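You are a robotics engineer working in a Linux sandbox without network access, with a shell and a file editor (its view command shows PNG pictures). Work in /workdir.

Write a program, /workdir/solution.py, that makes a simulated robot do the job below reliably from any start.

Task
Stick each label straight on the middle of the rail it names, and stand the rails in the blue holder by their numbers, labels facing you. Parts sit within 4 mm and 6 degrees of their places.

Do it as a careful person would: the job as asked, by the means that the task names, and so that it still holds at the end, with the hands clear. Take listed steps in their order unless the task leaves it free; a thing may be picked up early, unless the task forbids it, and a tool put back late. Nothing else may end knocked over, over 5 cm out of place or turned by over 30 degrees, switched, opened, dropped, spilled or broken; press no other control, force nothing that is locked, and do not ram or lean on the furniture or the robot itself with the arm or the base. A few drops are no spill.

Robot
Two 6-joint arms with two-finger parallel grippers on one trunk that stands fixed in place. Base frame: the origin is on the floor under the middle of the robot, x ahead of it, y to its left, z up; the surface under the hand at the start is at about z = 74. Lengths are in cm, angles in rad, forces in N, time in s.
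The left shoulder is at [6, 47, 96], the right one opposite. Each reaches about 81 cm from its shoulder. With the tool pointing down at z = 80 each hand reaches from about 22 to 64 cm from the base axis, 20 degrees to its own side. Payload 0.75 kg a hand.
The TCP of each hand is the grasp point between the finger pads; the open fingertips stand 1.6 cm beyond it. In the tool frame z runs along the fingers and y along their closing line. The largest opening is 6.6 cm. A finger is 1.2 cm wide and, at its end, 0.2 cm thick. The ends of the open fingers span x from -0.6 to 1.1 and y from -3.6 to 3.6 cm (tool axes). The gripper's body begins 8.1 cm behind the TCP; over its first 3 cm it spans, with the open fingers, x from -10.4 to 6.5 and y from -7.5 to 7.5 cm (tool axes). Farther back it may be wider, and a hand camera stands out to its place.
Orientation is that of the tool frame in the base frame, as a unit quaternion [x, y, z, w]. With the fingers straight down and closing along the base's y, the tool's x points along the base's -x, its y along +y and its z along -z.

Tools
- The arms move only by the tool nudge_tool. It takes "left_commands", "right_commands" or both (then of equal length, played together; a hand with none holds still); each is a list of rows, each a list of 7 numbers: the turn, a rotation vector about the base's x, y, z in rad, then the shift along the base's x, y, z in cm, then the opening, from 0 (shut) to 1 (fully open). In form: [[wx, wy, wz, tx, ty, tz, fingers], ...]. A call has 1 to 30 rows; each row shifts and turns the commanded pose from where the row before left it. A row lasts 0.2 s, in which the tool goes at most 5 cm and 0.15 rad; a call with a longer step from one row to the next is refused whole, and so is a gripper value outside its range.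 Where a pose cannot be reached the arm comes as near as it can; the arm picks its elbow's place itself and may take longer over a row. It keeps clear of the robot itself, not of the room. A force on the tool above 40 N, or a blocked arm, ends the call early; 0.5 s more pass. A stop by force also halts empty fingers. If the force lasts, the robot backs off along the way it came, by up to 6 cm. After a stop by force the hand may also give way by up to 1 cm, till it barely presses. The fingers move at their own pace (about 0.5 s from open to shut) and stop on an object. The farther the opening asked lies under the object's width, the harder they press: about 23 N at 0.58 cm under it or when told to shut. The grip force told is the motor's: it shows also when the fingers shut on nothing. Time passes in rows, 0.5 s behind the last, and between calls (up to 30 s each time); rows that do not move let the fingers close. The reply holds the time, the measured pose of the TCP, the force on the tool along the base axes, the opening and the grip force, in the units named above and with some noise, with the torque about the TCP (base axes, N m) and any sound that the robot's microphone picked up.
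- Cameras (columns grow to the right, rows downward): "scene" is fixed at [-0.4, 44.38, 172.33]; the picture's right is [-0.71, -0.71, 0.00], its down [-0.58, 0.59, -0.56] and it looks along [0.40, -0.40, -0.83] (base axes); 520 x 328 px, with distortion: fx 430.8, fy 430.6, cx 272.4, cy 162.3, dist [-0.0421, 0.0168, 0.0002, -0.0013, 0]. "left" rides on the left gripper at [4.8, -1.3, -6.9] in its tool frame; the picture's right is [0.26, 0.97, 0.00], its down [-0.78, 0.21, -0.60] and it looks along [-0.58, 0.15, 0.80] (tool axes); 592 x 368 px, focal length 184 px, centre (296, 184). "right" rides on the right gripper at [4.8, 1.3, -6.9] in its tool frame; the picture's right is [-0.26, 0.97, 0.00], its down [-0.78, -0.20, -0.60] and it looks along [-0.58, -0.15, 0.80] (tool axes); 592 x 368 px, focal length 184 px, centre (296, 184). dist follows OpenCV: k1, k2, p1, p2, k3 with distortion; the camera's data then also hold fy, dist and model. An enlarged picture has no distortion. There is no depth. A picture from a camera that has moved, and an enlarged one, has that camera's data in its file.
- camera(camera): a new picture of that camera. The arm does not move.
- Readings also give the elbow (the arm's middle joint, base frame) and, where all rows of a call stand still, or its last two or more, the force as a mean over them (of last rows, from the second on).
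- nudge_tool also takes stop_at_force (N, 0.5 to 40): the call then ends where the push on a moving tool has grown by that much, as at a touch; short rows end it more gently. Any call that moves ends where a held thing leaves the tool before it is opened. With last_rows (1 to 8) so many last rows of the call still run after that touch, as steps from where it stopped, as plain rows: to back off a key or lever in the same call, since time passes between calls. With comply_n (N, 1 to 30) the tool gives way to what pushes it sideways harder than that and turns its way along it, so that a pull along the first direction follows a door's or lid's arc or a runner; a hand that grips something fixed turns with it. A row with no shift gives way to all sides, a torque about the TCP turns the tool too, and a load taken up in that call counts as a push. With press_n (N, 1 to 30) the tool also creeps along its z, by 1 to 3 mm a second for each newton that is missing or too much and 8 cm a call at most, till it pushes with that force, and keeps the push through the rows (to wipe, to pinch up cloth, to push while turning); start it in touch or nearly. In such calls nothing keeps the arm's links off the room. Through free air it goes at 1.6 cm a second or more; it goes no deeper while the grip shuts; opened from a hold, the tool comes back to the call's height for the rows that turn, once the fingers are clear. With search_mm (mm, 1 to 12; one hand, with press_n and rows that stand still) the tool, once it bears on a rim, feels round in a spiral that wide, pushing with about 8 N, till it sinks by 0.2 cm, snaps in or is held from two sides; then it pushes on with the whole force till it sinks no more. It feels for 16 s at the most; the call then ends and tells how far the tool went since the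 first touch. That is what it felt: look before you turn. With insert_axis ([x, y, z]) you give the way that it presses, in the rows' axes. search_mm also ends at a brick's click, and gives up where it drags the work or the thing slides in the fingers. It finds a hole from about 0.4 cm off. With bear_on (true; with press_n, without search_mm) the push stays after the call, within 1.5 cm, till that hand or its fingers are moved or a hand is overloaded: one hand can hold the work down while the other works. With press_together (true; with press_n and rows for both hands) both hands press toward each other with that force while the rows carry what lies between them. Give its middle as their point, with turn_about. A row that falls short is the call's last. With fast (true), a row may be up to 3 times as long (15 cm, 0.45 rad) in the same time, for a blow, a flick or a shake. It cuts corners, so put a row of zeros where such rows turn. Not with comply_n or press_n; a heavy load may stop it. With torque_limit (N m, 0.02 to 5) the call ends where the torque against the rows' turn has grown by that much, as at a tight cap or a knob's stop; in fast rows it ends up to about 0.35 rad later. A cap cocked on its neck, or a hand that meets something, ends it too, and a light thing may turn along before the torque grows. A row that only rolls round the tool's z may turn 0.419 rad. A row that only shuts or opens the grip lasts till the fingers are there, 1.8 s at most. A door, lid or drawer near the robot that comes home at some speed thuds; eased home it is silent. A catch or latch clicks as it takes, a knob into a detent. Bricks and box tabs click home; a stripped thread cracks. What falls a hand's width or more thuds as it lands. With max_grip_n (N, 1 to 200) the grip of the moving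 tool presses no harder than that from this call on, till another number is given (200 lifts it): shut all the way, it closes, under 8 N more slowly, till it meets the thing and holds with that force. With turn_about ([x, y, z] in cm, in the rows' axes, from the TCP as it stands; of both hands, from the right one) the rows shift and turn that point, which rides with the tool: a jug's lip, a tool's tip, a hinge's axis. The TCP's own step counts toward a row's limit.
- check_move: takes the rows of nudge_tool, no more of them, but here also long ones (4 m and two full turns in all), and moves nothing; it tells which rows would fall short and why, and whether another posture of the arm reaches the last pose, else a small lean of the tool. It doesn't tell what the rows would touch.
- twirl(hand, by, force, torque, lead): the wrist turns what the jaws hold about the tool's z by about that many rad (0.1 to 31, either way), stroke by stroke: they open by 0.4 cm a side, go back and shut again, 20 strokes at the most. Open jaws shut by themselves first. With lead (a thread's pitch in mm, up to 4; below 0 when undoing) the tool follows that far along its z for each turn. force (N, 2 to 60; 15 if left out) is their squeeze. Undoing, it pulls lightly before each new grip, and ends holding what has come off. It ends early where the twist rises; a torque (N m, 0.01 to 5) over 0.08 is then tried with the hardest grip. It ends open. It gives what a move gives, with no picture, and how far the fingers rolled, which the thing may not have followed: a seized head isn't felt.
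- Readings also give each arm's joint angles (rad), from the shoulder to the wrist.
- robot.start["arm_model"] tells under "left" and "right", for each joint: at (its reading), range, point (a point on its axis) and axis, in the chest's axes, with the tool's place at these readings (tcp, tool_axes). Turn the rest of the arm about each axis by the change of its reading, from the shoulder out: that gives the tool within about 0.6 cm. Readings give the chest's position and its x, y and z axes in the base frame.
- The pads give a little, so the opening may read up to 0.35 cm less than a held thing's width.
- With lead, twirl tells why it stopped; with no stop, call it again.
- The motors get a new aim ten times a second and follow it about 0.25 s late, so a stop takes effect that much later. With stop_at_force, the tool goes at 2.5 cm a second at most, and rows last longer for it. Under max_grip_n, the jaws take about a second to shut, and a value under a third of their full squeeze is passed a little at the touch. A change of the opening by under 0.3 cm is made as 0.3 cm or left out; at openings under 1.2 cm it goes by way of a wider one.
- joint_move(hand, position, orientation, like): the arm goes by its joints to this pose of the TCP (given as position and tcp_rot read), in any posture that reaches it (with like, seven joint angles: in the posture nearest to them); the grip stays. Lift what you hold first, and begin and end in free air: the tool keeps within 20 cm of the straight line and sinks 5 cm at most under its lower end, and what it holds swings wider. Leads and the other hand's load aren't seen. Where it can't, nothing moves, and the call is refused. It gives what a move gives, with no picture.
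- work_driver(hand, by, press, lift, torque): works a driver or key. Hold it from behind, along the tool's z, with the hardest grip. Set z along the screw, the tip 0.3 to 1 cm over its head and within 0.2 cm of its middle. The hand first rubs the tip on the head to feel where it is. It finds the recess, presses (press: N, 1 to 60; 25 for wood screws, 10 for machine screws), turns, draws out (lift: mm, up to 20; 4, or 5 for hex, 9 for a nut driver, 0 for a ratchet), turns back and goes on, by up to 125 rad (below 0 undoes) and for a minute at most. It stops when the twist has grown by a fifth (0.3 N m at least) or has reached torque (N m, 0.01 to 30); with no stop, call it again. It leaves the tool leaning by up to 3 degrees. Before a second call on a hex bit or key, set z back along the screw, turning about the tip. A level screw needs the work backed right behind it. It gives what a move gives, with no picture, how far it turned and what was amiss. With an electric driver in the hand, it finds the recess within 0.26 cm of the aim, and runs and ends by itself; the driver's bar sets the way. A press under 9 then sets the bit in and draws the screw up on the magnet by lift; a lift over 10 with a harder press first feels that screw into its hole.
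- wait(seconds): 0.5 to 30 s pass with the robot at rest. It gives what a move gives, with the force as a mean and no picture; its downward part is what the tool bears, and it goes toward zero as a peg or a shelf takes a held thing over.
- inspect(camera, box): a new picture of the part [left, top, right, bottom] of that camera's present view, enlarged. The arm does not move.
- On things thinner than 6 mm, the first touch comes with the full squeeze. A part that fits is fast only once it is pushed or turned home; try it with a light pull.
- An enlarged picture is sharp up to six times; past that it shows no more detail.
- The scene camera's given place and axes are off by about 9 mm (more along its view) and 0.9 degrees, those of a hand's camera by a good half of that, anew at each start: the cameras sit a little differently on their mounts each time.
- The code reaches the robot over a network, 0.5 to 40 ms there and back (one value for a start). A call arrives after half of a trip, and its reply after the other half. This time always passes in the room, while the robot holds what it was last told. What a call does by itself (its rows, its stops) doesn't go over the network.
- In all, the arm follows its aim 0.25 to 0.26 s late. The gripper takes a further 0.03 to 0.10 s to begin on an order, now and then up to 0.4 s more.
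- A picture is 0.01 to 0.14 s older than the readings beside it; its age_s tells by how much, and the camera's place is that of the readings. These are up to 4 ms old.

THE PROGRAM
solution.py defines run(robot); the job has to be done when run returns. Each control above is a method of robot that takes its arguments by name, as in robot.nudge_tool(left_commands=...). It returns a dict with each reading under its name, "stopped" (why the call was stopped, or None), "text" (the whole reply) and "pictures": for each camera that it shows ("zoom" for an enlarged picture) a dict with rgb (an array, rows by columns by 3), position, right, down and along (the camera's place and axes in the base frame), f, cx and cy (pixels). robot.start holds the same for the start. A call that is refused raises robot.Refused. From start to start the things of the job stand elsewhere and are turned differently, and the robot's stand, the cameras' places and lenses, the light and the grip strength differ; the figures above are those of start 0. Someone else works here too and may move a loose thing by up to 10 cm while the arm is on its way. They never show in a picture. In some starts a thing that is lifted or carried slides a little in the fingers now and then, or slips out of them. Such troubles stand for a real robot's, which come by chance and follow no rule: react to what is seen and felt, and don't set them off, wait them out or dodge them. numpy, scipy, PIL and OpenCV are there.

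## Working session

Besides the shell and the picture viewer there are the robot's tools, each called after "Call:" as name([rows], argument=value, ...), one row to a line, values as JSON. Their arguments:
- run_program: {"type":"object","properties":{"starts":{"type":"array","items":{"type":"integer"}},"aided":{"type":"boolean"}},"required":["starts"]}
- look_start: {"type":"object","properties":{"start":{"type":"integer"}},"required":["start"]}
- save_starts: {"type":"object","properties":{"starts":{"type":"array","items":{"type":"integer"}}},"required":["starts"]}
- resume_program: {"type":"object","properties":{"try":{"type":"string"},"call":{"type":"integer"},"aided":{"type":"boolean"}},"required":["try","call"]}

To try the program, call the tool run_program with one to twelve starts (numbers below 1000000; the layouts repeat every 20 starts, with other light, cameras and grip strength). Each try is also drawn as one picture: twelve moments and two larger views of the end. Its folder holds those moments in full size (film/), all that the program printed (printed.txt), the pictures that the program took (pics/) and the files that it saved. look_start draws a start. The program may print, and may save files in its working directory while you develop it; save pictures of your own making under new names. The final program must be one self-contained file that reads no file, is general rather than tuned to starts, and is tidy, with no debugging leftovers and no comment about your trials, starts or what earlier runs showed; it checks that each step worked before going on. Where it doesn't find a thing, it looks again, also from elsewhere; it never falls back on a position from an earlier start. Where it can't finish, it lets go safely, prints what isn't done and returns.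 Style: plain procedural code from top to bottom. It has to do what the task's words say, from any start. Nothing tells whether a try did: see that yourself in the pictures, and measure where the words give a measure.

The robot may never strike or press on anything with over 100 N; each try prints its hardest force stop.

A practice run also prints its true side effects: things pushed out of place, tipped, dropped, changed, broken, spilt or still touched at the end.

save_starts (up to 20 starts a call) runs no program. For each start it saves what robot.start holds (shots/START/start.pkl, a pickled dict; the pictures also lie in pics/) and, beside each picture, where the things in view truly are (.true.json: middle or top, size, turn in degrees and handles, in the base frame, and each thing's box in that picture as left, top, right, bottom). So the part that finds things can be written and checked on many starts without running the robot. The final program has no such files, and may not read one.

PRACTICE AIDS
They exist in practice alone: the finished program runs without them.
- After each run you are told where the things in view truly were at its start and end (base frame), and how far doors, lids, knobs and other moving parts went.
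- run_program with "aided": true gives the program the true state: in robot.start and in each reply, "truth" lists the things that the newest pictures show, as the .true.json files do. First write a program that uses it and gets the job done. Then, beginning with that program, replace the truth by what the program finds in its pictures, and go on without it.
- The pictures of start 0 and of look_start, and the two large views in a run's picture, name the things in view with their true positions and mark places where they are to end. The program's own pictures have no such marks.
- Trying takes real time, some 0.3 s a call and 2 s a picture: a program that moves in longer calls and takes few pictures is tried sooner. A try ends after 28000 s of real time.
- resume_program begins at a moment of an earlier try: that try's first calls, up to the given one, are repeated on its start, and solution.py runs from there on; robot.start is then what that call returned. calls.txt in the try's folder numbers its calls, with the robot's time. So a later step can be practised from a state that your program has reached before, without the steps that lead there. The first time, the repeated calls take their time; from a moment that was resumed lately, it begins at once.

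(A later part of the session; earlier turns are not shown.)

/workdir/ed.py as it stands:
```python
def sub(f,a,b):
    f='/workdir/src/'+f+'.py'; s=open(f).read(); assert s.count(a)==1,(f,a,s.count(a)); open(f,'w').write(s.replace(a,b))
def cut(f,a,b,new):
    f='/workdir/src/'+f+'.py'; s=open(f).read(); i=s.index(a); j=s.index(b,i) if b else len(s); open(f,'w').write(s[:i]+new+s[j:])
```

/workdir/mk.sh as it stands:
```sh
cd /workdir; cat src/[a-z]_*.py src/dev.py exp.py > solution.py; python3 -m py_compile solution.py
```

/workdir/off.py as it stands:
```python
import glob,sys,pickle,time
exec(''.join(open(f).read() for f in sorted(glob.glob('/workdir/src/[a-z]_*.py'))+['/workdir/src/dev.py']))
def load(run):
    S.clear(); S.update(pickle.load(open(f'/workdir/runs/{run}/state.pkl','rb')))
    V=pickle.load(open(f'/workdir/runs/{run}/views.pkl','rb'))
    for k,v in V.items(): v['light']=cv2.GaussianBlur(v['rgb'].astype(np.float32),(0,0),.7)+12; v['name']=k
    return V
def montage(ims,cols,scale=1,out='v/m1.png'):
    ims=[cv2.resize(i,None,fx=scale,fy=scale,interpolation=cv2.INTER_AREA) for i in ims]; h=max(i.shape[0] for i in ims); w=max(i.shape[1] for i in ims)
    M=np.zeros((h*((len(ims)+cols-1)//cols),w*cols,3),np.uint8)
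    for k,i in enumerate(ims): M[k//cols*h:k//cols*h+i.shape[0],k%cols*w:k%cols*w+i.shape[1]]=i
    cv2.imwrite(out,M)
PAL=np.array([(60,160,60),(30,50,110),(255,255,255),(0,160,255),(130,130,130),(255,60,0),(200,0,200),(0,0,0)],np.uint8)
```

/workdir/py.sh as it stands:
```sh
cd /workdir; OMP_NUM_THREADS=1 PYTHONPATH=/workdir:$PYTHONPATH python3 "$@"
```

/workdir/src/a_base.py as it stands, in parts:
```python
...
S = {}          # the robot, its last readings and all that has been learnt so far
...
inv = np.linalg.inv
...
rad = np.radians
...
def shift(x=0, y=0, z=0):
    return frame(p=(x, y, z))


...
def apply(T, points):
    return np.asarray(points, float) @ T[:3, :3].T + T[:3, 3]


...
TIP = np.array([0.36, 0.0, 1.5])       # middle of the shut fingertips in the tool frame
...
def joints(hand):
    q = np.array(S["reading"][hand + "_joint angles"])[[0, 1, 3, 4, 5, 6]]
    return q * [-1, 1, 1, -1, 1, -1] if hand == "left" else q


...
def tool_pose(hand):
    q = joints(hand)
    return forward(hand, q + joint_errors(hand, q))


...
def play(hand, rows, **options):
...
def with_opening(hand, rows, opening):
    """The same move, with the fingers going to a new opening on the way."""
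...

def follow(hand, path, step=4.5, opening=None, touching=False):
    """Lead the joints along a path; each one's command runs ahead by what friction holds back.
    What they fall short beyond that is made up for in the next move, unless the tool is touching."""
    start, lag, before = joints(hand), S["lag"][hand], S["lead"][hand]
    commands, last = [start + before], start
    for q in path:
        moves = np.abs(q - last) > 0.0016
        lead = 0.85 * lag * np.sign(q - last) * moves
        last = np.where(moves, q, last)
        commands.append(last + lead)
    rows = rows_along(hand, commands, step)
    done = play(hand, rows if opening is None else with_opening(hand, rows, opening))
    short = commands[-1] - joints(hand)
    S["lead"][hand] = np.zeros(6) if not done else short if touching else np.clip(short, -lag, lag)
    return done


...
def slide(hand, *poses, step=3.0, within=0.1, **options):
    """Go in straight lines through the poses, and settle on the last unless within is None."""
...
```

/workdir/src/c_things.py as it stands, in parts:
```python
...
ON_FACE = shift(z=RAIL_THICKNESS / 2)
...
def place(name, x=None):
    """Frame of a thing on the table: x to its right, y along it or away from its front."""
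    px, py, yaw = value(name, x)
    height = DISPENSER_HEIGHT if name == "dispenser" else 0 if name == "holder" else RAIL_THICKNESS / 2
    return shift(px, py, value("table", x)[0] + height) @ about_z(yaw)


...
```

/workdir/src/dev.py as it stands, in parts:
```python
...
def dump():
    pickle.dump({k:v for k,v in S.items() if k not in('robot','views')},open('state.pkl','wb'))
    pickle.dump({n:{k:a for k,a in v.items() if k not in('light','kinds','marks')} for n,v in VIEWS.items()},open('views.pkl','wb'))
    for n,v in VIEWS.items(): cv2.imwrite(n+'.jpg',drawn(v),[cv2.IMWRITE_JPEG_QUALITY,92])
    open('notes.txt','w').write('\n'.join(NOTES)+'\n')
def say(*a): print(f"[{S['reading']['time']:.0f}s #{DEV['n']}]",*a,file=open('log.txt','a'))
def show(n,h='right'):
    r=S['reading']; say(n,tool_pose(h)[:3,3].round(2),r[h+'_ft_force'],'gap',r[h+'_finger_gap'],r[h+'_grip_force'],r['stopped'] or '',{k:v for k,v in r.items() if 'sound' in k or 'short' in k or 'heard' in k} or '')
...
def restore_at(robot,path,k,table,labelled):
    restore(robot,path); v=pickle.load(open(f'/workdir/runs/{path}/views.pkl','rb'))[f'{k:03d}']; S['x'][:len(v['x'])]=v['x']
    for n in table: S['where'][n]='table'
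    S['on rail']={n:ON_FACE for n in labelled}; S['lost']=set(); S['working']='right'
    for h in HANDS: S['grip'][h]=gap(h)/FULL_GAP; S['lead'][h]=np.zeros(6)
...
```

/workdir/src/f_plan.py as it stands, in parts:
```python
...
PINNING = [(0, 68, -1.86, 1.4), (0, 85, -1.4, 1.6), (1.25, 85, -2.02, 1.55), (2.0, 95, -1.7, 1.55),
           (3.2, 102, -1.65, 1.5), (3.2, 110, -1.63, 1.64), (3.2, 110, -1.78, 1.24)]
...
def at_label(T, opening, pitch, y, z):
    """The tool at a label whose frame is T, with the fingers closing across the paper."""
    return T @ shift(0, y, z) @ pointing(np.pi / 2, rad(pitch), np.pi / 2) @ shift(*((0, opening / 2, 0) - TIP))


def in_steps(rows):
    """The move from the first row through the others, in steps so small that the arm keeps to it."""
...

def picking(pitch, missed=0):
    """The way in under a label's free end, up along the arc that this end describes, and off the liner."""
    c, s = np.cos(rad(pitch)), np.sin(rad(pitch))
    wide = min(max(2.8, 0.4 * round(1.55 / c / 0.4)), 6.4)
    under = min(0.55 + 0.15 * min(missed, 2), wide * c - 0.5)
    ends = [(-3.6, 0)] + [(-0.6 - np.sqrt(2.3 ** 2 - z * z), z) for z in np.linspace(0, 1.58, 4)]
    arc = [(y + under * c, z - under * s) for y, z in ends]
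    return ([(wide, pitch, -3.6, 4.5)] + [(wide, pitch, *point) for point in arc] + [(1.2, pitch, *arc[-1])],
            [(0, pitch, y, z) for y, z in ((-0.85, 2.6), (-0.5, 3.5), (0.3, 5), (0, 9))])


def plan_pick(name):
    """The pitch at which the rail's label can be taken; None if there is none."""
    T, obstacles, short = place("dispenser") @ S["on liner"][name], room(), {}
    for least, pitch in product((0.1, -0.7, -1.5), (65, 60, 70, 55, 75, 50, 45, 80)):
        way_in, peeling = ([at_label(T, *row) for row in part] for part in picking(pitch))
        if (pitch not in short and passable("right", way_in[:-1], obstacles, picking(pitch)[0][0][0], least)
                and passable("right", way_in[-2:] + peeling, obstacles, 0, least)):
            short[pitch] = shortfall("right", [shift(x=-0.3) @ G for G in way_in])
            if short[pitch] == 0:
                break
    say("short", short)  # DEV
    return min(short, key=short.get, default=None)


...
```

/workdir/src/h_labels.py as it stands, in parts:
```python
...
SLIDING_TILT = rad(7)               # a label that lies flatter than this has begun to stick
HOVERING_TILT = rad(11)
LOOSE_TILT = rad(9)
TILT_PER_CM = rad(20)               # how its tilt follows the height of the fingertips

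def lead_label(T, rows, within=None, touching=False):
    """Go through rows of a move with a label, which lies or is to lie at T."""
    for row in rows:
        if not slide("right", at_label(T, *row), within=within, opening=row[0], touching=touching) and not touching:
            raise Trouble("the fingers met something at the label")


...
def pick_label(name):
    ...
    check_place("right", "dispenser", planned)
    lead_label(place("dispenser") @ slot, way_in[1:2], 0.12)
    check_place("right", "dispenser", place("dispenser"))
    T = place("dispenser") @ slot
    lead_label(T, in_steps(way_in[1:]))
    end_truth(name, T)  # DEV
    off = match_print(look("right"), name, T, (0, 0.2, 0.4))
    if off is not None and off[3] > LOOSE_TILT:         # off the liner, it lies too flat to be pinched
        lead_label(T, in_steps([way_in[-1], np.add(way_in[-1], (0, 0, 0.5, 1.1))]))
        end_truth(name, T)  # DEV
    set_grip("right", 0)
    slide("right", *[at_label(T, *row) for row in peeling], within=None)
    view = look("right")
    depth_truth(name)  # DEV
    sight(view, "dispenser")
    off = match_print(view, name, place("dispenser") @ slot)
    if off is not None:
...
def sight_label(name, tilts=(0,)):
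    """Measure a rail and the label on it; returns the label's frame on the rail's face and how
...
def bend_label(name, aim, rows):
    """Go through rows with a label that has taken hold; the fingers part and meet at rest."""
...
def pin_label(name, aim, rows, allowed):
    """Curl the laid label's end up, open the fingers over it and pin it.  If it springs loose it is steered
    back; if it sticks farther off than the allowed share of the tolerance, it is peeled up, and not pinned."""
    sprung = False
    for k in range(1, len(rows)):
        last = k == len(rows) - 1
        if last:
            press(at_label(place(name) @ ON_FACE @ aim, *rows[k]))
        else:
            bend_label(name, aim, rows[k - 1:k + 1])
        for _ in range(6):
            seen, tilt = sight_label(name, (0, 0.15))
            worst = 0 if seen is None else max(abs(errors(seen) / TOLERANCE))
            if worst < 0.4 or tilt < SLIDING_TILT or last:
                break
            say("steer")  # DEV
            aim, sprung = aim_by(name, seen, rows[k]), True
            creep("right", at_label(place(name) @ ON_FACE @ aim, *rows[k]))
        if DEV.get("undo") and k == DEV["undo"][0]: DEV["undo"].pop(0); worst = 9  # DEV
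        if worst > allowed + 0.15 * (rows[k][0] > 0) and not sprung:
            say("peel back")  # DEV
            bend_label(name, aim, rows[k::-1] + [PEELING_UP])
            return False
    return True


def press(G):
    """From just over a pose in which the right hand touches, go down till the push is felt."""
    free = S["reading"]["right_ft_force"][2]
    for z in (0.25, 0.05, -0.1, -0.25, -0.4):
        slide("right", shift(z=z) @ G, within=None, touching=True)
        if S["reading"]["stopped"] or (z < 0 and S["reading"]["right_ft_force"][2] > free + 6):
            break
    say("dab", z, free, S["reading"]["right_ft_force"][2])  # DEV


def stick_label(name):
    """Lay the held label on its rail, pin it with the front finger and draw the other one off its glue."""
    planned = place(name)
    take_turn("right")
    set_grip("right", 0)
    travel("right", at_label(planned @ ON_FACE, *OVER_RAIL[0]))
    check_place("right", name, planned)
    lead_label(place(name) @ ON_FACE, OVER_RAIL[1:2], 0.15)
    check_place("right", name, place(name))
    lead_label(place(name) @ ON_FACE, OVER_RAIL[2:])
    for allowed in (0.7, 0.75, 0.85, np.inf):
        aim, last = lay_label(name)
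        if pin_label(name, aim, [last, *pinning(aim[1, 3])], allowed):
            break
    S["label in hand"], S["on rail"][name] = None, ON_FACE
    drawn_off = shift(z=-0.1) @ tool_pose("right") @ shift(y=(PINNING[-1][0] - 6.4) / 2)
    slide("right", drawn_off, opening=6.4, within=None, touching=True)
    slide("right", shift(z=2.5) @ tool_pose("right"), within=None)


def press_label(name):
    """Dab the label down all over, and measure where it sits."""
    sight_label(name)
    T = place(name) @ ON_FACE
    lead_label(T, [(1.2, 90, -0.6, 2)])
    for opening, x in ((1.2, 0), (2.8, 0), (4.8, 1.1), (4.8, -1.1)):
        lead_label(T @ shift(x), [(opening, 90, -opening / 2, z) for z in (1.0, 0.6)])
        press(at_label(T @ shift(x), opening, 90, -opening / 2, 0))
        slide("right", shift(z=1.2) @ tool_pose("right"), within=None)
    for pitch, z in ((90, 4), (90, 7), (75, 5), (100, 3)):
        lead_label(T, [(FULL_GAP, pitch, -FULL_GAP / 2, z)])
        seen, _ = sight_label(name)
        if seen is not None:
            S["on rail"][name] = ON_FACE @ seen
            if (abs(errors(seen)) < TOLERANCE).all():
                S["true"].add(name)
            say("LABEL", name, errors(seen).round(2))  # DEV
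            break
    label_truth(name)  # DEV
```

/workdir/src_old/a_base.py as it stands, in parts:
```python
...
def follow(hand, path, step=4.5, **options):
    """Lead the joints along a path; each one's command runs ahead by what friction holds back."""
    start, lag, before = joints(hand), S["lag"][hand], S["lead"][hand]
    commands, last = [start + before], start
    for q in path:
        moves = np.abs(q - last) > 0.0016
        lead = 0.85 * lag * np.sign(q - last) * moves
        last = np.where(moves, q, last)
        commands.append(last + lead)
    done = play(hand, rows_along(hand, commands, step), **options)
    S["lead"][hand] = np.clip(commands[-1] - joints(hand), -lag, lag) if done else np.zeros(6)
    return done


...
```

```bash
cd /workdir && cat > /tmp/e.py <<'E'
from ed import *
cut('f_plan','def picking','def plan_pick','''def picking(pitch, missed=0):
    """The way in under a label's free end, up along the arc that this end describes, and off the liner.
    The end is bent up only as far as the pinch needs: bent more, the label springs off the liner."""
    c, s = np.cos(rad(pitch)), np.sin(rad(pitch))
    under = 0.6 + 0.1 * min(missed, 2)
    wide = np.clip(0.4 * round((0.7 + under * s) / c / 0.4), 2.8, 6.4)
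    under, top = min(under, wide * c - 0.5), 0.3 + pitch / 80
    ends = [(wide, -3.6, 0), (wide, -3.05, 0)] + [(wide - 0.4 * k, -0.8 - np.sqrt(2.1 ** 2 - z * z), z)
                                                  for k, z in enumerate(np.linspace(0, top, 5)[1:])]
    arc = [(opening, pitch, y + under * c, z - under * s) for opening, y, z in ends]
    return ([(wide, pitch, -3.6, 4.5), *arc, (1.2, *arc[-1][1:])],
            [(0, pitch, y, z) for y, z in ((-0.85, 2.6), (-0.5, 3.5), (0.3, 5), (0, 9))])


''')
sub('h_labels','LOOSE_TILT = rad(9)','LOOSE_TILT = rad(6)')
sub('h_labels','(0, 0, 0.5, 1.1)','(0, 0, 0.7, 1.5)')
sub('h_labels','''        last = k == len(rows) - 1
        if last:
            press(at_label(place(name) @ ON_FACE @ aim, *rows[k]))
        else:
            bend_label(name, aim, rows[k - 1:k + 1])
''','''        bend_label(name, aim, rows[k - 1:k + 1])
''')
sub('h_labels',' or tilt < SLIDING_TILT or last:',' or tilt < SLIDING_TILT:')
sub('h_labels','''    """Curl the laid label's end up, open the fingers over it and pin it.  If it springs loose it is steered
    back; if it sticks farther off than the allowed share of the tolerance, it is peeled up, and not pinned."""''',
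'''    """Curl the laid label's end up and bring the front finger down on it.  If it springs loose it is steered
    back; if it sticks farther off than the allowed share of the tolerance, it is peeled up again."""''')
cut('h_labels','def press(','def stick_label','''def press(rows=()):
    """Bear down with the right hand, and keep that up through the rows."""
    play("right", [[0] * 6 + [S["grip"]["right"]]] * 6 + list(rows), press_n=4, insert_axis=[0, 0, -1])
    show("dab")  # DEV


''')
cut('h_labels','    drawn_off = ','    slide("right", shift(z=2.5)','''    back = tool_pose("right")[:3, 1] * (PINNING[-1][0] - 6.4) / 2
    press(with_opening("right", [[0, 0, 0, *back, 0]], 6.4))
    sight_label(name, (0, 0.15))  # DEV
''')
sub('h_labels','''        lead_label(T @ shift(x), [(opening, 90, -opening / 2, z) for z in (1.0, 0.6)])
        press(at_label(T @ shift(x), opening, 90, -opening / 2, 0))
        slide("right", shift(z=1.2) @ tool_pose("right"), within=None)
''','''        lead_label(T @ shift(x), [(opening, 90, -opening / 2, z) for z in (1.2, 0.7, 0.3)])
        press()
        say("at", apply(inv(T) @ tool_pose("right"), TIP).round(2))  # DEV
        slide("right", shift(z=1.6) @ tool_pose("right"), within=None)
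        say("up", apply(inv(T) @ tool_pose("right"), TIP).round(2))  # DEV
''')
sub('h_labels','''def lead_label(T, rows, within=None, touching=False):''','''def lead_label(T, rows, within=None):''')
sub('h_labels','''opening=row[0], touching=touching) and not touching:''','''opening=row[0]):''')
sub('a_base','opening=None, touching=False):','opening=None):')
sub('a_base',''' is made up for in the next move, unless the tool is touching."""''',''' is made up for in the next move."""''')
sub('a_base','''    short = commands[-1] - joints(hand)
    S["lead"][hand] = np.zeros(6) if not done else short if touching else np.clip(short, -lag, lag)
''','''    S["lead"][hand] = np.clip(commands[-1] - joints(hand), -lag, lag) if done else np.zeros(6)
''')
E
bash py.sh /tmp/e.py; cat > exp.py <<'E'
def run(robot):
    restore_at(robot,'053_start98',131,['white','walnut'],['grey','oak']); S['true']=set()
    S['label in hand']='white'; S['grip']['right']=0
    try:
        stick_label('white'); press_label('white')
    finally: dump()
E
bash mk.sh; cat > /tmp/a.py <<'E'
from off import *
for p in (65,70,80): print(np.array(in_steps(picking(p)[0][1:]))[:,[0,2,3]].T.round(2))
E
bash py.sh /tmp/a.py
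```

```text
[[ 2.8   2.8   2.8   2.4   2.    1.6   1.2 ]
 [-3.07 -2.8  -2.63 -2.57 -2.47 -2.33 -2.33]
 [-0.54 -0.54 -0.27  0.01  0.29  0.57  0.57]]
[[ 3.6   3.6   3.6   3.2   2.8   2.4   2.    1.6   1.2 ]
 [-3.12 -2.84 -2.67 -2.61 -2.5  -2.34 -2.34 -2.34 -2.34]
 [-0.56 -0.56 -0.27  0.02  0.32  0.61  0.61  0.61  0.61]]
[[ 6.4   6.4   6.4   6.4   6.4   6.    6.    5.6   5.6   5.2   4.8   4.4   4.    3.6   3.2   2.8   2.4   2.    1.6   1.2 ]
 [-3.22 -2.95 -2.86 -2.77 -2.73 -2.69 -2.62 -2.56 -2.45 -2.35 -2.35 -2.35 -2.35 -2.35 -2.35 -2.35 -2.35 -2.35 -2.35 -2.35]
 [-0.59 -0.59 -0.43 -0.27 -0.1   0.06  0.22  0.38  0.55  0.71  0.71  0.71  0.71  0.71  0.71  0.71  0.71  0.71  0.71  0.71]]
```

Call:
resume_program(try="053_start98", call=675, aided=true)

```text
start 98: the program ran to its end; ended at 838 s after 91 calls; force stops 0; side effects: none; picture: runs/064_start98/film.png
truly, at the start (base frame, cm): walnut rail middle [36.2, -4.8, 74.9], turned 113.0 degrees; walnut rail label middle [43.7, -56.1, 81.6], turned -97.0 degrees; white rail middle [47.0, 19.1, 74.9], turned -73.0 degrees; white rail label middle [45.2, -44.2, 81.6], turned -97.0 degrees; oak rail middle [37.7, 7.7, 74.9], turned -89.0 degrees; oak rail label middle [43.0, -62.0, 81.6], turned -97.0 degrees; grey rail middle [31.3, -24.4, 74.9], turned 103.0 degrees; grey rail label middle [44.5, -50.1, 81.6], turned -97.0 degrees; labelling leaflet middle [71.3, -15.7, 87.3], turned -99.0 degrees; part label dispenser middle [48.2, -53.6, 77.7], turned -97.0 degrees
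truly, at the end (base frame, cm): walnut rail middle [36.2, -4.8, 74.9], turned 113.0 degrees; walnut rail label middle [43.7, -56.1, 81.6], turned -97.0 degrees; white rail middle [36.0, -21.0, 74.9], turned 164.0 degrees; white rail label middle [36.0, -20.9, 75.8], turned 165.0 degrees; oak rail middle [46.9, -19.5, 83.8], turned -90.0 degrees; oak rail label middle [46.0, -19.4, 83.7], turned -90.0 degrees; grey rail middle [47.0, -26.6, 82.3], turned -90.0 degrees; grey rail label middle [46.0, -26.6, 82.6], turned -90.0 degrees; labelling leaflet middle [71.3, -15.7, 87.3], turned -99.0 degrees; part label dispenser middle [48.1, -53.6, 77.7], turned -97.0 degrees
```

```bash
cd /workdir && tail -26 runs/064_start98/log.txt | sed "s/('rail true.*'label'//" | cut -c1-120
```

```text
[796s #12] tip [ 0.14 -1.63  1.61] , [-0.0, 0.73, 2.3])
[798s #13] match white [-0.04  0.05] [0.4 0.1] 0.94
[798s #13] tip [ 0.12 -1.59  1.87] , [-0.01, 0.73, 2.4])
[802s #14] match white [-0.05 -0.01] [0.5 0.4] 0.94
[802s #14] tip [ 0.12 -1.81  1.36] , [-0.02, 0.73, 2.2])
[807s #14] dab [ 36.01 -19.5   78.91] [-3.6, -3.9, 4.4] gap 6.36 0.5  
[807s #15] match white [-0.04 -0.01] [-0.  0.] 0.94
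[807s #15] tip [ 0.28 -4.95  2.34] , [0.0, 0.0, 0.9])
[809s #16] match white [-0.02 -0.06] [-0.4  0. ] 0.95
[809s #16] tip [ 0.32 -5.2   4.49] , [0.0, 0.0, 0.9])
[818s #16] dab [ 35.84 -21.01  77.87] [-2.6, -1.9, 4.7] gap 1.13 0.0  
[818s #16] at [-0.11  0.01  0.11]
[819s #16] up [-0.04  0.06  1.49]
[823s #16] dab [ 35.86 -20.88  77.89] [-3.5, -4.1, 8.3] gap 2.81 0.0  
[823s #16] at [-0.08 -0.12  0.13]
[824s #16] up [-0.1   0.04  1.08]
[829s #16] dab [ 34.74 -20.62  77.83] [-1.5, -1.8, 8.4] gap 4.84 0.7  
[829s #16] at [ 1.06 -0.05  0.07]
[830s #16] up [1.13 0.11 1.44]
[834s #16] dab [ 36.87 -21.11  77.86] [-0.9, -1.1, 9.0] gap 4.8 0.5  
[834s #16] at [-1.13 -0.19  0.1 ]
[834s #16] up [-1.   -0.1   1.39]
[836s #17] match white [-0.05 -0.03] [0.4 0. ] 0.94
[836s #17] tip [-0.19 -3.1   4.06] , [0.03, -0.1, 0.9])
[836s #17] LABEL white [-0.03 -0.03  0.01]
[836s #17]    TRUE label on rail [ 0.03 -0.1   0.9 ] 1.0 0 [75.8, 75.9] rail [36.0, -21.0, 74.9] 164.0
```

```bash
cd /workdir && ls && wc -l src/*.py && cat mk.sh && cat exp_job.py && cat src/dev.py
```

```text
__pycache__
an1.py
an10.py
an11.py
an12.py
an13.py
an14.py
an15.py
an16.py
an17.py
an18.py
an19.py
an2.py
an20.py
an21.py
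an22.py
an23.py
an24.py
an25.py
an26.py
an27.py
an28.py
an29.py
an3.py
an30.py
an31.py
an4.py
an5.py
an6.py
an7.py
an8.py
an9.py
cal17.pkl
callat.sh
crop.py
ed.py
exp.py
exp_job.py
fing.pkl
fitfk.py
last.sh
lg.sh
lg2.sh
lib0.py
mk.sh
obs.pkl
off.py
pics
pl1.py
py.sh
runs
shots
sm.py
sm2.py
sm3.py
sm4.py
sm5.py
sm6.py
solution.py
src
src_old
src_old2
src_old3
src_old4
src_old5
src_two
start0
tools_montage.py
v
vis0.py
zm.py
  325 src/a_base.py
  189 src/b_see.py
  285 src/c_things.py
  140 src/d_room.py
   69 src/dev.py
  200 src/e_survey.py
  192 src/f_plan.py
  149 src/g_rails.py
  188 src/h_labels.py
   96 src/i_job.py
 1833 total
cd /workdir; cat src/[a-z]_*.py src/dev.py exp.py > solution.py; python3 -m py_compile solution.py
job=run
def run(robot):
    try: job(robot)
    finally: dump()


# ---- development helpers
import pickle
np.set_printoptions(precision=3,suppress=True,linewidth=170)
VIEWS={}; NOTES=[]; DEV=dict(n=0,tag='',save=True)
def log_view(v):
    DEV['n']+=1; v['name']=n=f"{DEV['n']:03d}{DEV['tag']}"; v['x']=S['x'].copy(); v['index']=dict(S['index']); VIEWS[n]=v
    if DEV['n']>30:
        for k in list(VIEWS)[:-3]: VIEWS[k].pop('light',0); VIEWS[k].pop('kinds',0)
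def note(v,model,fit,names,ok):
    what=[n for n in names if n not in HANDS and 'camera' not in n and n!='table'] or ['fingers']
    NOTES.append(f"{v.get('name')} {'+'.join(what)} {'ok' if ok else 'NO'} {fit['count']} {fit['share']:.2f}")
    v.setdefault('marks',[]).append((pixels(v,apply(fit['pose'],model[:,:3])),fit['good'],fit['seen'],ok))
def drawn(v):
    im=v['rgb'][...,::-1].copy()
    for uv,good,seen,ok in v.get('marks',[]):
        for j,u in enumerate(uv):
            col=((0,255,0) if ok else (0,255,255)) if good[j] else (0,0,255) if seen[j] else (255,0,0)
            if np.abs(u).max()<3000: cv2.circle(im,tuple(int(x) for x in u*16),10,col,-1,cv2.LINE_AA,4)
    return im
def proj(pic,P):
    d=np.atleast_2d(P)-pic['position']; z=d@pic['along']
    return np.stack([pic['f']*(d@pic['right'])/z+pic['cx'],pic['f']*(d@pic['down'])/z+pic['cy']],-1)
def zoom_scene(n,P,half=28):
    u,v=proj(DEV.get('scene') or S['robot'].start['pictures']['scene'],P)[0]; r=S['robot'].inspect(camera='scene',box=[int(b) for b in [max(0,u-half*1.58),max(0,v-half),min(520,u+half*1.58),min(328,v+half)]])
    cv2.imwrite(n+'.png',r['pictures']['zoom']['rgb'][...,::-1]); return r
def truth(name,r=None):
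    for t in (r or S['robot'].wait(seconds=.5)).get('truth',[]):
        if t['name']==name: return t
def dump():
    pickle.dump({k:v for k,v in S.items() if k not in('robot','views')},open('state.pkl','wb'))
    pickle.dump({n:{k:a for k,a in v.items() if k not in('light','kinds','marks')} for n,v in VIEWS.items()},open('views.pkl','wb'))
    for n,v in VIEWS.items(): cv2.imwrite(n+'.jpg',drawn(v),[cv2.IMWRITE_JPEG_QUALITY,92])
    open('notes.txt','w').write('\n'.join(NOTES)+'\n')
def say(*a): print(f"[{S['reading']['time']:.0f}s #{DEV['n']}]",*a,file=open('log.txt','a'))
def show(n,h='right'):
    r=S['reading']; say(n,tool_pose(h)[:3,3].round(2),r[h+'_ft_force'],'gap',r[h+'_finger_gap'],r[h+'_grip_force'],r['stopped'] or '',{k:v for k,v in r.items() if 'sound' in k or 'short' in k or 'heard' in k} or '')
def tell(name):
    t=truth(name); say('  truth',name,t and (t['centre'],t['yaw'],t['tilt'],t['foot_top_z']))
def both(n,h='right'):
    if not DEV.get('zoom'): return
    r=S['robot'].inspect(camera=h,box=[196,90,376,202]); k=DEV['z']=DEV.get('z',0)+1
    cv2.imwrite(f'z{k:02d}.png',r['pictures']['zoom']['rgb'][...,::-1]); zoom_scene(f'z{k:02d}s',apply(tool_pose(h),TIP),20); say('zoom',k,n)
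def label_truth(name):
    r=S['robot'].wait(seconds=.5); t=truth(name+' rail label',r); b=truth(name+' rail',r)
    if t and b:
        B=shift(*b['centre'])@about_z(rad(b['yaw'])); say('   TRUE label on rail',apply(inv(B),t['centre']).round(2),t['yaw']-b['yaw'],t['tilt'],t['foot_top_z'],'rail',b['centre'],b['yaw'])
def restore(robot,path):
    S.clear(); S.update(pickle.load(open(f'/workdir/runs/{path}/state.pkl','rb'))); S['robot']=robot; S['reading']=robot.wait(seconds=.5)
    DEV['scene']=robot.camera(camera='scene')['pictures']['scene']
def rail_error(name):
    r=S['robot'].wait(seconds=.5); b=truth(name+' rail',r); t=truth(name+' rail label',r)
    if not (b and t): return ''
    B=inv(place(name)); return 'rail true-est',apply(B,b['centre'])[:2].round(2).tolist(),b['centre'][:2],'label',(apply(B,t['centre'])-apply(B,b['centre'])).round(2).tolist()
def mishap(name):
    say('  reading',S['reading']['stopped'],[S['reading'][h+'_finger_gap'] for h in HANDS])
    DEV['m']=DEV.get('m',0)+1; r=S['robot'].inspect(camera='scene',box=[100,60,480,300]); cv2.imwrite(f"m{DEV['m']}.png",r['pictures']['zoom']['rgb'][...,::-1]); say('  truth',truth(name+' rail',r) and [truth(name+' rail',r)[k] for k in('centre','yaw','tilt')])
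def depth_truth(name):
    t=truth(name+' rail label')
    if t: say('depth',(3-(apply(inv(tool_pose('right')),t['centre'])-TIP)[2]).round(2),(apply(inv(tool_pose('right')),t['centre'])-TIP)[:2].round(2))
def restore_at(robot,path,k,table,labelled):
    restore(robot,path); v=pickle.load(open(f'/workdir/runs/{path}/views.pkl','rb'))[f'{k:03d}']; S['x'][:len(v['x'])]=v['x']
    for n in table: S['where'][n]='table'
    S['on rail']={n:ON_FACE for n in labelled}; S['lost']=set(); S['working']='right'
    for h in HANDS: S['grip'][h]=gap(h)/FULL_GAP; S['lead'][h]=np.zeros(6)
def end_truth(name,T):
    t=truth(name+' rail label')
    if t: say('lifted',t['tilt'],(t['foot_top_z'][1]-apply(tool_pose('right'),TIP-(0,gap('right')/2,0))[2]).round(2),apply(inv(T),t['centre'])[1].round(1))
```

```bash
cd /workdir && cat src/h_labels.py
```

```text
# ---------------------------------------------------------------- handling the labels

TOLERANCE = (0.4, 0.4, rad(6))      # of a label's place: across, along and in its turn
SLIDING_TILT = rad(7)               # a label that lies flatter than this has begun to stick
HOVERING_TILT = rad(11)
LOOSE_TILT = rad(6)
TILT_PER_CM = rad(20)               # how its tilt follows the height of the fingertips


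def lead_label(T, rows, within=None):
    """Go through rows of a move with a label, which lies or is to lie at T."""
    for row in rows:
        if not slide("right", at_label(T, *row), within=within, opening=row[0]):
            raise Trouble("the fingers met something at the label")


def label_frame(off):
    """The frame of a label whose upper end is off its goal by x, y and a turn."""
    return shift(off[0], off[1] + 3) @ about_z(off[2]) @ shift(y=-3)


def errors(T):
    return np.array([T[0, 3], T[1, 3], yaw_of(T[:2, 0])])


def pick_label(name):
    """Get a fingertip under the label's free end, pinch it and peel it off the dispenser."""
    take_turn("right")
    pitch, planned, slot = plan_pick(name), place("dispenser"), S["on liner"][name]
    if pitch is None:
        raise DeadEnd(f"can't get at the {name} label")
    way_in, peeling = picking(pitch, S["missed"].get(name, 0))
    say("pick", name, pitch)  # DEV
    set_grip("right", way_in[0][0])
    travel("right", at_label(planned @ slot, *way_in[0]))
    check_place("right", "dispenser", planned)
    lead_label(place("dispenser") @ slot, way_in[1:2], 0.12)
    check_place("right", "dispenser", place("dispenser"))
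    T = place("dispenser") @ slot
    lead_label(T, in_steps(way_in[1:]))
    end_truth(name, T)  # DEV
    off = match_print(look("right"), name, T, (0, 0.2, 0.4))
    if off is not None and off[3] > LOOSE_TILT:         # off the liner, it lies too flat to be pinched
        lead_label(T, in_steps([way_in[-1], np.add(way_in[-1], (0, 0, 0.7, 1.5))]))
        end_truth(name, T)  # DEV
    set_grip("right", 0)
    slide("right", *[at_label(T, *row) for row in peeling], within=None)
    view = look("right")
    depth_truth(name)  # DEV
    sight(view, "dispenser")
    off = match_print(view, name, place("dispenser") @ slot)
    if off is not None:
        S["on liner"][name], S["missed"][name] = slot @ label_frame(off), S["missed"].get(name, 0) + 1
        raise Trouble(f"the {name} label stayed on the dispenser")
    del S["on liner"][name]
    S["label in hand"] = name


def sight_label(name, tilts=(0,)):
    """Measure a rail and the label on it; returns the label's frame on the rail's face and how
    steeply it rises behind its upper end, or None twice."""
    view = look("right")
    bare = dict(view, hidden=view["hidden"].copy())
    cover(bare, bare["hidden"], apply(inv(camera_pose(view)) @ place(name) @ ON_FACE, corners((2.3, 3.5, 0))))
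    off = match_print(view, name, place(name) @ ON_FACE, tilts) if sight(bare, name) else None
    view["marks"] = bare.get("marks", [])  # DEV
    say("tip", apply(inv(place(name) @ ON_FACE) @ tool_pose("right"), TIP - (0, gap("right") / 2, 0)).round(2), rail_error(name))  # DEV
    return (None, None) if off is None else (label_frame(off), off[3])


def aim_by(name, seen, row):
    """The frame in which a row brings the held label from where it is seen to the rail's middle."""
    x, y, yaw = errors(inv(place(name) @ ON_FACE @ seen) @ tool_pose("right") @ inv(at_label(np.eye(4), *row)))
    return shift(x, y) @ about_z(yaw)


def lay_label(name):
    """Lower the held label step by step.  While only its far edge touches it still slides, and is steered
    to the rail's middle; if it takes hold off the middle, it is peeled up again.  Returns the frame that
    the moves refer to, and the last row."""
    aim, z, lower = shift(y=0.5), 3.5, 3.3
    for attempt in range(36):
        lead_label(place(name) @ ON_FACE @ aim, in_steps([laying(z), laying(lower)]))
        seen, tilt = sight_label(name, (0.05, 0.25, 0.45, 0.65))
        z, laid = apply(inv(place(name) @ ON_FACE) @ tool_pose("right"), TIP)[2], lower == LAID_HEIGHT
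        if seen is None:
            lower = z - 0.3
        else:
            worst = norm(errors(seen) / TOLERANCE)
            if not laid:
                aim = aim_by(name, seen, laying(z))
            if tilt > SLIDING_TILT and not laid:
                ready = tilt < HOVERING_TILT + rad(2) and worst < 0.3 + attempt / 80
                lower = z - min((tilt - (rad(3) if ready else HOVERING_TILT)) / TILT_PER_CM, 0.5)
            elif worst < 0.55 + attempt / 100:
                lower = LAID_HEIGHT
            else:
                say("peel")  # DEV
                lead_label(place(name) @ ON_FACE @ seen @ aim, in_steps([laying(z), PEELING_UP]))
                z, lower, laid = 3.2, 3.0, False
        if laid:
            break
        lower = max(lower, LAID_HEIGHT)
    say("aim", errors(aim).round(2))  # DEV
    return aim, laying(z)


def bend_label(name, aim, rows):
    """Go through rows with a label that has taken hold; the fingers part and meet at rest."""
    for a, b in zip(rows, rows[1:]):
        if (a[0] == 0) != (b[0] == 0):
            set_grip("right", b[0])
        else:
            lead_label(place(name) @ ON_FACE @ aim, in_steps([a, b]))


def pin_label(name, aim, rows, allowed):
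    """Curl the laid label's end up and bring the front finger down on it.  If it springs loose it is steered
    back; if it sticks farther off than the allowed share of the tolerance, it is peeled up again."""
    sprung = False
    for k in range(1, len(rows)):
        bend_label(name, aim, rows[k - 1:k + 1])
        for _ in range(6):
            seen, tilt = sight_label(name, (0, 0.15))
            worst = 0 if seen is None else max(abs(errors(seen) / TOLERANCE))
            if worst < 0.4 or tilt < SLIDING_TILT:
                break
            say("steer")  # DEV
            aim, sprung = aim_by(name, seen, rows[k]), True
            creep("right", at_label(place(name) @ ON_FACE @ aim, *rows[k]))
        if DEV.get("undo") and k == DEV["undo"][0]: DEV["undo"].pop(0); worst = 9  # DEV
        if worst > allowed + 0.15 * (rows[k][0] > 0) and not sprung:
            say("peel back")  # DEV
            bend_label(name, aim, rows[k::-1] + [PEELING_UP])
            return False
    return True


def press(rows=()):
    """Bear down with the right hand, and keep that up through the rows."""
    play("right", [[0] * 6 + [S["grip"]["right"]]] * 6 + list(rows), press_n=4, insert_axis=[0, 0, -1])
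    show("dab")  # DEV


def stick_label(name):
    """Lay the held label on its rail, pin it with the front finger and draw the other one off its glue."""
    planned = place(name)
    take_turn("right")
    set_grip("right", 0)
    travel("right", at_label(planned @ ON_FACE, *OVER_RAIL[0]))
    check_place("right", name, planned)
    lead_label(place(name) @ ON_FACE, OVER_RAIL[1:2], 0.15)
    check_place("right", name, place(name))
    lead_label(place(name) @ ON_FACE, OVER_RAIL[2:])
    for allowed in (0.7, 0.75, 0.85, np.inf):
        aim, last = lay_label(name)
        if pin_label(name, aim, [last, *pinning(aim[1, 3])], allowed):
            break
    S["label in hand"], S["on rail"][name] = None, ON_FACE
    back = tool_pose("right")[:3, 1] * (PINNING[-1][0] - 6.4) / 2
    press(with_opening("right", [[0, 0, 0, *back, 0]], 6.4))
    sight_label(name, (0, 0.15))  # DEV
    slide("right", shift(z=2.5) @ tool_pose("right"), within=None)


def press_label(name):
    """Dab the label down all over, and measure where it sits."""
    sight_label(name)
    T = place(name) @ ON_FACE
    lead_label(T, [(1.2, 90, -0.6, 2)])
    for opening, x in ((1.2, 0), (2.8, 0), (4.8, 1.1), (4.8, -1.1)):
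        lead_label(T @ shift(x), [(opening, 90, -opening / 2, z) for z in (1.2, 0.7, 0.3)])
        press()
        say("at", apply(inv(T) @ tool_pose("right"), TIP).round(2))  # DEV
        slide("right", shift(z=1.6) @ tool_pose("right"), within=None)
        say("up", apply(inv(T) @ tool_pose("right"), TIP).round(2))  # DEV
    for pitch, z in ((90, 4), (90, 7), (75, 5), (100, 3)):
        lead_label(T, [(FULL_GAP, pitch, -FULL_GAP / 2, z)])
        seen, _ = sight_label(name)
        if seen is not None:
            S["on rail"][name] = ON_FACE @ seen
            if (abs(errors(seen)) < TOLERANCE).all():
                S["true"].add(name)
            say("LABEL", name, errors(seen).round(2))  # DEV
            break
    label_truth(name)  # DEV
```

```bash
cd /workdir && cat src/f_plan.py src/i_job.py
```

```text
# ---------------------------------------------------------------- planning

UP = shift(z=5)
ENOUGH = 0.5        # the least clearance of a planned move that the cameras guide

# Moves with a label.  Each row: opening, pitch in degrees, and the y and z of the fingertip on its glue side.
OVER_RAIL = [(0, 60, -4, 9), (0, 50, 0.3, 5.4), (0, 50, 0.1, 4)]
PEELING_UP = (0, 50, -0.7, 3.4)
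LAID_HEIGHT = 1.3
PINNING = [(0, 68, -1.86, 1.4), (0, 85, -1.4, 1.6), (1.25, 85, -2.02, 1.55), (2.0, 95, -1.7, 1.55),
           (3.2, 102, -1.65, 1.5), (3.2, 110, -1.63, 1.64), (3.2, 110, -1.78, 1.24)]


def laying(z):
    """The row that keeps the held label's far edge at its place while the fingertips sink to z."""
    return 0, 50, 0.022 * z ** 3 - 2.1, z


def pinning(deeper):
    """The rows that curl a laid label's end up and open the fingers over it, till the front one touches.
    The deeper the label is held, the farther the fingers draw back as they turn, so as not to push it."""
    return [(opening, pitch, y - 0.9 * max(deeper - 0.1, 0) * (np.cos(rad(50)) - np.cos(rad(pitch))), z)
            for opening, pitch, y, z in PINNING]


def at_label(T, opening, pitch, y, z):
    """The tool at a label whose frame is T, with the fingers closing across the paper."""
    return T @ shift(0, y, z) @ pointing(np.pi / 2, rad(pitch), np.pi / 2) @ shift(*((0, opening / 2, 0) - TIP))


def in_steps(rows):
    """The move from the first row through the others, in steps so small that the arm keeps to it."""
    steps = []
    for a, b in zip(rows, rows[1:]):
        count = int(max(np.abs(np.subtract(b, a)) / (0.41, 6.1, 0.31, 0.31))) + 1
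        steps += [(0.4 * round(opening / 0.4), *rest) for opening, *rest in np.linspace(a, b, count + 1)[1:]]
    return steps


def picking(pitch, missed=0):
    """The way in under a label's free end, up along the arc that this end describes, and off the liner.
    The end is bent up only as far as the pinch needs: bent more, the label springs off the liner."""
    c, s = np.cos(rad(pitch)), np.sin(rad(pitch))
    under = 0.6 + 0.1 * min(missed, 2)
    wide = np.clip(0.4 * round((0.7 + under * s) / c / 0.4), 2.8, 6.4)
    under, top = min(under, wide * c - 0.5), 0.3 + pitch / 80
    ends = [(wide, -3.6, 0), (wide, -3.05, 0)] + [(wide - 0.4 * k, -0.8 - np.sqrt(2.1 ** 2 - z * z), z)
                                                  for k, z in enumerate(np.linspace(0, top, 5)[1:])]
    arc = [(opening, pitch, y + under * c, z - under * s) for opening, y, z in ends]
    return ([(wide, pitch, -3.6, 4.5), *arc, (1.2, *arc[-1][1:])],
            [(0, pitch, y, z) for y, z in ((-0.85, 2.6), (-0.5, 3.5), (0.3, 5), (0, 9))])


def plan_pick(name):
    """The pitch at which the rail's label can be taken; None if there is none."""
    T, obstacles, short = place("dispenser") @ S["on liner"][name], room(), {}
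    for least, pitch in product((0.1, -0.7, -1.5), (65, 60, 70, 55, 75, 50, 45, 80)):
        way_in, peeling = ([at_label(T, *row) for row in part] for part in picking(pitch))
        if (pitch not in short and passable("right", way_in[:-1], obstacles, picking(pitch)[0][0][0], least)
                and passable("right", way_in[-2:] + peeling, obstacles, 0, least)):
            short[pitch] = shortfall("right", [shift(x=-0.3) @ G for G in way_in])
            if short[pitch] == 0:
                break
    say("short", short)  # DEV
    return min(short, key=short.get, default=None)


def can_label(name, T):
    poses = [at_label(T @ ON_FACE, *row) for row in (OVER_RAIL[1], laying(LAID_HEIGHT), PINNING[1], PINNING[-1])]
    return passable("right", poses, room([name]), 2.0, ENOUGH, step=4)


def grasp_pose(along, pitch):
    """The tool in a rail's frame, across its width and leaning toward its lower end."""
    return shift(0, along, 0.45 * abs(np.cos(rad(pitch))) - 0.55) @ pointing(-np.pi / 2, rad(pitch)) @ shift(*-TIP)


def raising(name, T, twist, drag):
    """Poses of a rail that is tipped up over its lower end, turned by twist and lifted.  With drag,
    that end trails along the table toward the hand."""
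    hinge = shift(0, -RAIL_LENGTH[name] / 2, -RAIL_THICKNESS / 2)
    return [shift(z=0.25 * min(a / 20, 1) + max(a - 70, 0) / 10) @ T @ hinge
            @ shift(y=drag * RAIL_LENGTH[name] * (1 - np.cos(rad(a)))) @ about_z(twist * (a / 90) ** (1 + drag))
            @ about_x(rad(a)) @ inv(hinge) for a in range(0, 91, 10)]


def over_pocket(name, height):
    """An upright rail with its lower end this high over the holder's top."""
    return shift(z=HOLDER_HEIGHT - POCKET_FLOOR + height) @ standing(name)


def way_to_holder(name, upright):
    """From upright on the table to over the pocket, coming in from the front."""
    over = over_pocket(name, 2.0)
    return [shift(z=over[2, 3] - upright[2, 3]) @ upright, over @ shift(z=4), over]


def end_grasps(name):
    """The hands and grasps with which the rail can be put in its pocket."""
    found, obstacles = [], room([name])
    for hand, pitch in product(("right", "left"), (65, 55, 75, 85)):
        G = grasp_pose(RAIL_LENGTH[name] / 2 - 2.6, pitch)
        seated = standing(name) @ G
        if passable(hand, [over_pocket(name, 2.0) @ G, seated, seated @ shift(z=-4)], obstacles, 6.2, 0.1):
            found.append((hand, G))
    return found


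def plan_standing(name, T, grasps):
    """Hand, grasp, twist and drag that take a rail lying at T to its pocket; None if there are none."""
    obstacles, total = room([name]), wrap(value("holder")[2] - yaw_of(T[:2, 0]))
    for hand, G in grasps:
        if not passable(hand, [UP @ T @ G, T @ G], obstacles, FULL_GAP, ENOUGH):
            continue
        load = rail_balls(name, inv(G))
        for drag, twist in product((0, 0.5, 1), (total, total / 2)):
            poses = raising(name, T, twist, drag)
            if passable(hand, [R @ G for R in poses + way_to_holder(name, poses[-1])], obstacles, RAIL_WIDTH, 0.4, load, 4):
                return hand, G, twist, drag
    return None


CARRY_GRASPS = [about_z(half_turn) @ grasp_pose(along, pitch)
                for along, pitch in sorted(product((0, 2.5, -2.5, 4, -4), (90, 75, 105, 60, 120)),
                                           key=lambda g: g[0] ** 2 + abs(g[1] - 90) / 3) for half_turn in (0, np.pi)]


def lifting(name, T, hand, G, obstacles, least):
    """Poses in which a hand lifts a rail from T, drawing it out first if need be; None if it can't."""
    if not passable(hand, [UP @ T @ G, T @ G], obstacles, FULL_GAP, least, step=5):
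        return None
    least = min(0.2, room_around(rail_balls(name, T), obstacles).min() - 0.15)
    for out in (0, 2.5, -2.5, 5, -5, 10, -10):
        poses = [UP @ T] if out == 0 else [T @ shift(z=0.6), T @ shift(0, out, 0.6), UP @ T @ shift(y=out)]
        if passable(hand, [R @ G for R in [T] + poses], obstacles, RAIL_WIDTH, least, rail_balls(name, inv(G))):
            return poses
    return None


def ways_to_lift(name, T):
    """All the hands and grasps that lift a rail from T, the roomy ones first."""
    obstacles, found = room([name]), {}
    for least, k, hand in product((0.85, 0.2), range(len(CARRY_GRASPS)), HANDS):
        if (hand, k) not in found and not (hand == "right" and S["label in hand"]):
            if poses := lifting(name, T, hand, CARRY_GRASPS[k], obstacles, least):
                found[hand, k] = poses
    return [(hand, CARRY_GRASPS[k], poses) for (hand, k), poses in found.items()]


def free_places(name):
    """Places on the table with room round the rail, the roomy ones before the holder first."""
    obstacles, found, handy = room([name]), [], place("holder") @ shift(y=-15)
    for x, y, yaw in product(range(22, 60, 2), range(-54, 40, 3), rad(range(0, 180, 15))):
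        T = shift(x, y, value("table")[0] + RAIL_THICKNESS / 2) @ about_z(yaw)
        balls = np.vstack([rail_balls(name, T), rail_balls(name, UP @ T)])
        space = min(room_around(balls, obstacles).min(), on_map("to rim", balls).min() - 1)
        if space > 1.2:
            found.append((norm(T[:2, 3] - handy[:2, 3]) / 7 - min(space, 3.5), T))
    return [T @ about_z(half_turn) for _, T in sorted(found, key=lambda f: f[0]) for half_turn in (0, np.pi)]


def directions(name, T):
    """The frames that a rail at T may be given: a bare rail has no top end yet."""
    return [T] if name in S["on rail"] else [T, T @ about_z(np.pi)]


def plan_carry(name, suits, tries=None):
    """Hand, grasp, lift and goal of the next carry that brings a rail to a place that suits, of which
    only so many are tried; None if there is none."""
    obstacles, places, goals = room([name]), free_places(name), []
    ways = ways_to_lift(name, place(name))
    nudge = shift(0.6, 0.6) @ about_z(0.05)

    def way_to(goal, ways):
        return next(((hand, G, poses, T) for hand, G, poses in ways for T in directions(name, goal)
                     if passable(hand, [UP @ T @ G, T @ G], obstacles, FULL_GAP, 0.85, step=5)), None)

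    for T in places[:tries] if ways else ():
        if all(suits(T @ N) for N in (np.eye(4), nudge, inv(nudge))):
            goals.append(T)
            if plan := way_to(T, ways):
                return plan
            if len(goals) == 25:
                break
    halfway = (plan for T in places if (plan := way_to(T, ways)))
    for plan in islice(halfway, 0, 600 if goals else 0, 7):
        onward = ways_to_lift(name, plan[3])
        if any(way_to(goal, onward) for goal in goals):
            return plan
    return None


# ---------------------------------------------------------------- the job

def advance(name):
    """Take the next step with a rail: carry it to a place that suits, label it, or stand it."""
    if name not in S["where"] or name in S["lost"]:
        search(name, ["right", "left"])
        return S["lost"].discard(name)
    if S["where"][name] in HANDS:
        return put_back(S["where"][name], name)
    grasps = end_grasps(name)

    def can_stand(T):
        return plan_standing(name, T, grasps)

    def labels(T):
        return can_label(name, T)

    def suits_both(T):
        return labels(T) and can_stand(T)

    needs = [(can_stand, None)] if name in S["on rail"] else [(suits_both, 800), (labels, None)]
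    for suits, tries in needs:
        T = next((T for T in directions(name, place(name)) if suits(T)), None)
        if T is None:
            if plan := plan_carry(name, suits, tries):
                say("carry", name, plan[0], plan[3][:2, 3].round(0))  # DEV
                return carry(name, *plan)
        elif name in S["on rail"]:
            return stand(name, *can_stand(T))
        else:
            value(name)[2] = yaw_of(T[:2, 0])
            if S["label in hand"] != name:
                pick_label(name)
            stick_label(name)
            return press_label(name)
    raise DeadEnd(f"no way to handle the {name} rail where it lies")


def recover():
    """After a setback: note a rail that has left the working hand, and get that hand up and free."""
    hand = S.get("working", "right")
    for name in held_by(hand):
        if grips(hand, name):
            return
    if not (hand == "right" and S["label in hand"]) and gap(hand) > 1:
        set_grip(hand, min(gap(hand) + 1, FULL_GAP))
    path = line(hand, [tool_pose(hand), shift(z=3) @ tool_pose(hand)])
    if path:
        follow(hand, path)


def work():
    """Do the rails one by one, the short ones first, so that no finger works beside a taller one."""
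    setbacks = dict.fromkeys(RAIL_LENGTH, 0)
    for _ in range(80):
        todo = [name for name in RAIL_LENGTH if S["where"].get(name) != "holder" or name in S["lost"]]
        todo = held_by(S["working"]) or [name for name in todo if S["label in hand"] in (name, None)]
        name = min(todo, key=lambda n: setbacks[n] // 3, default=None)
        if name is None or setbacks[name] >= 12:
            return
        try:
            advance(name)
        except (Trouble, S["robot"].Refused) as trouble:
            if DEV.get("m", 0) > 10: return  # DEV
            say("SETBACK", trouble); mishap(name)  # DEV
            setbacks[name] += 3 if isinstance(trouble, DeadEnd) else 1
            recover()


def finish():
    """Set down what a hand may still hold, and take both hands out of the way."""
    for hand in sorted(HANDS, key=lambda h: h != S.get("working")):
        if held_by(hand):
            play(hand, [[0, 0, 0, 0, 0, -1, 0]] * 30, stop_at_force=15)
            set_grip(hand, FULL_GAP)
            recover()
        park(hand)


def run(robot):
    begin(robot)
    for steps in ((survey, study_labels, work), (finish,)):
        try:
            for step in steps:
                step()
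        except (Trouble, robot.Refused) as trouble:
            print("Stopped:", trouble)
    for name in RAIL_LENGTH:
        if name not in S["on rail"]:
            print(f"Not done: the {name} rail has no label.")
        elif name not in S["true"]:
            print(f"Not done: the label was not seen true on the middle of the {name} rail.")
        if S["where"].get(name) != "holder" or name in S["lost"]:
            print(f"Not done: the {name} rail is not in the holder.")
```

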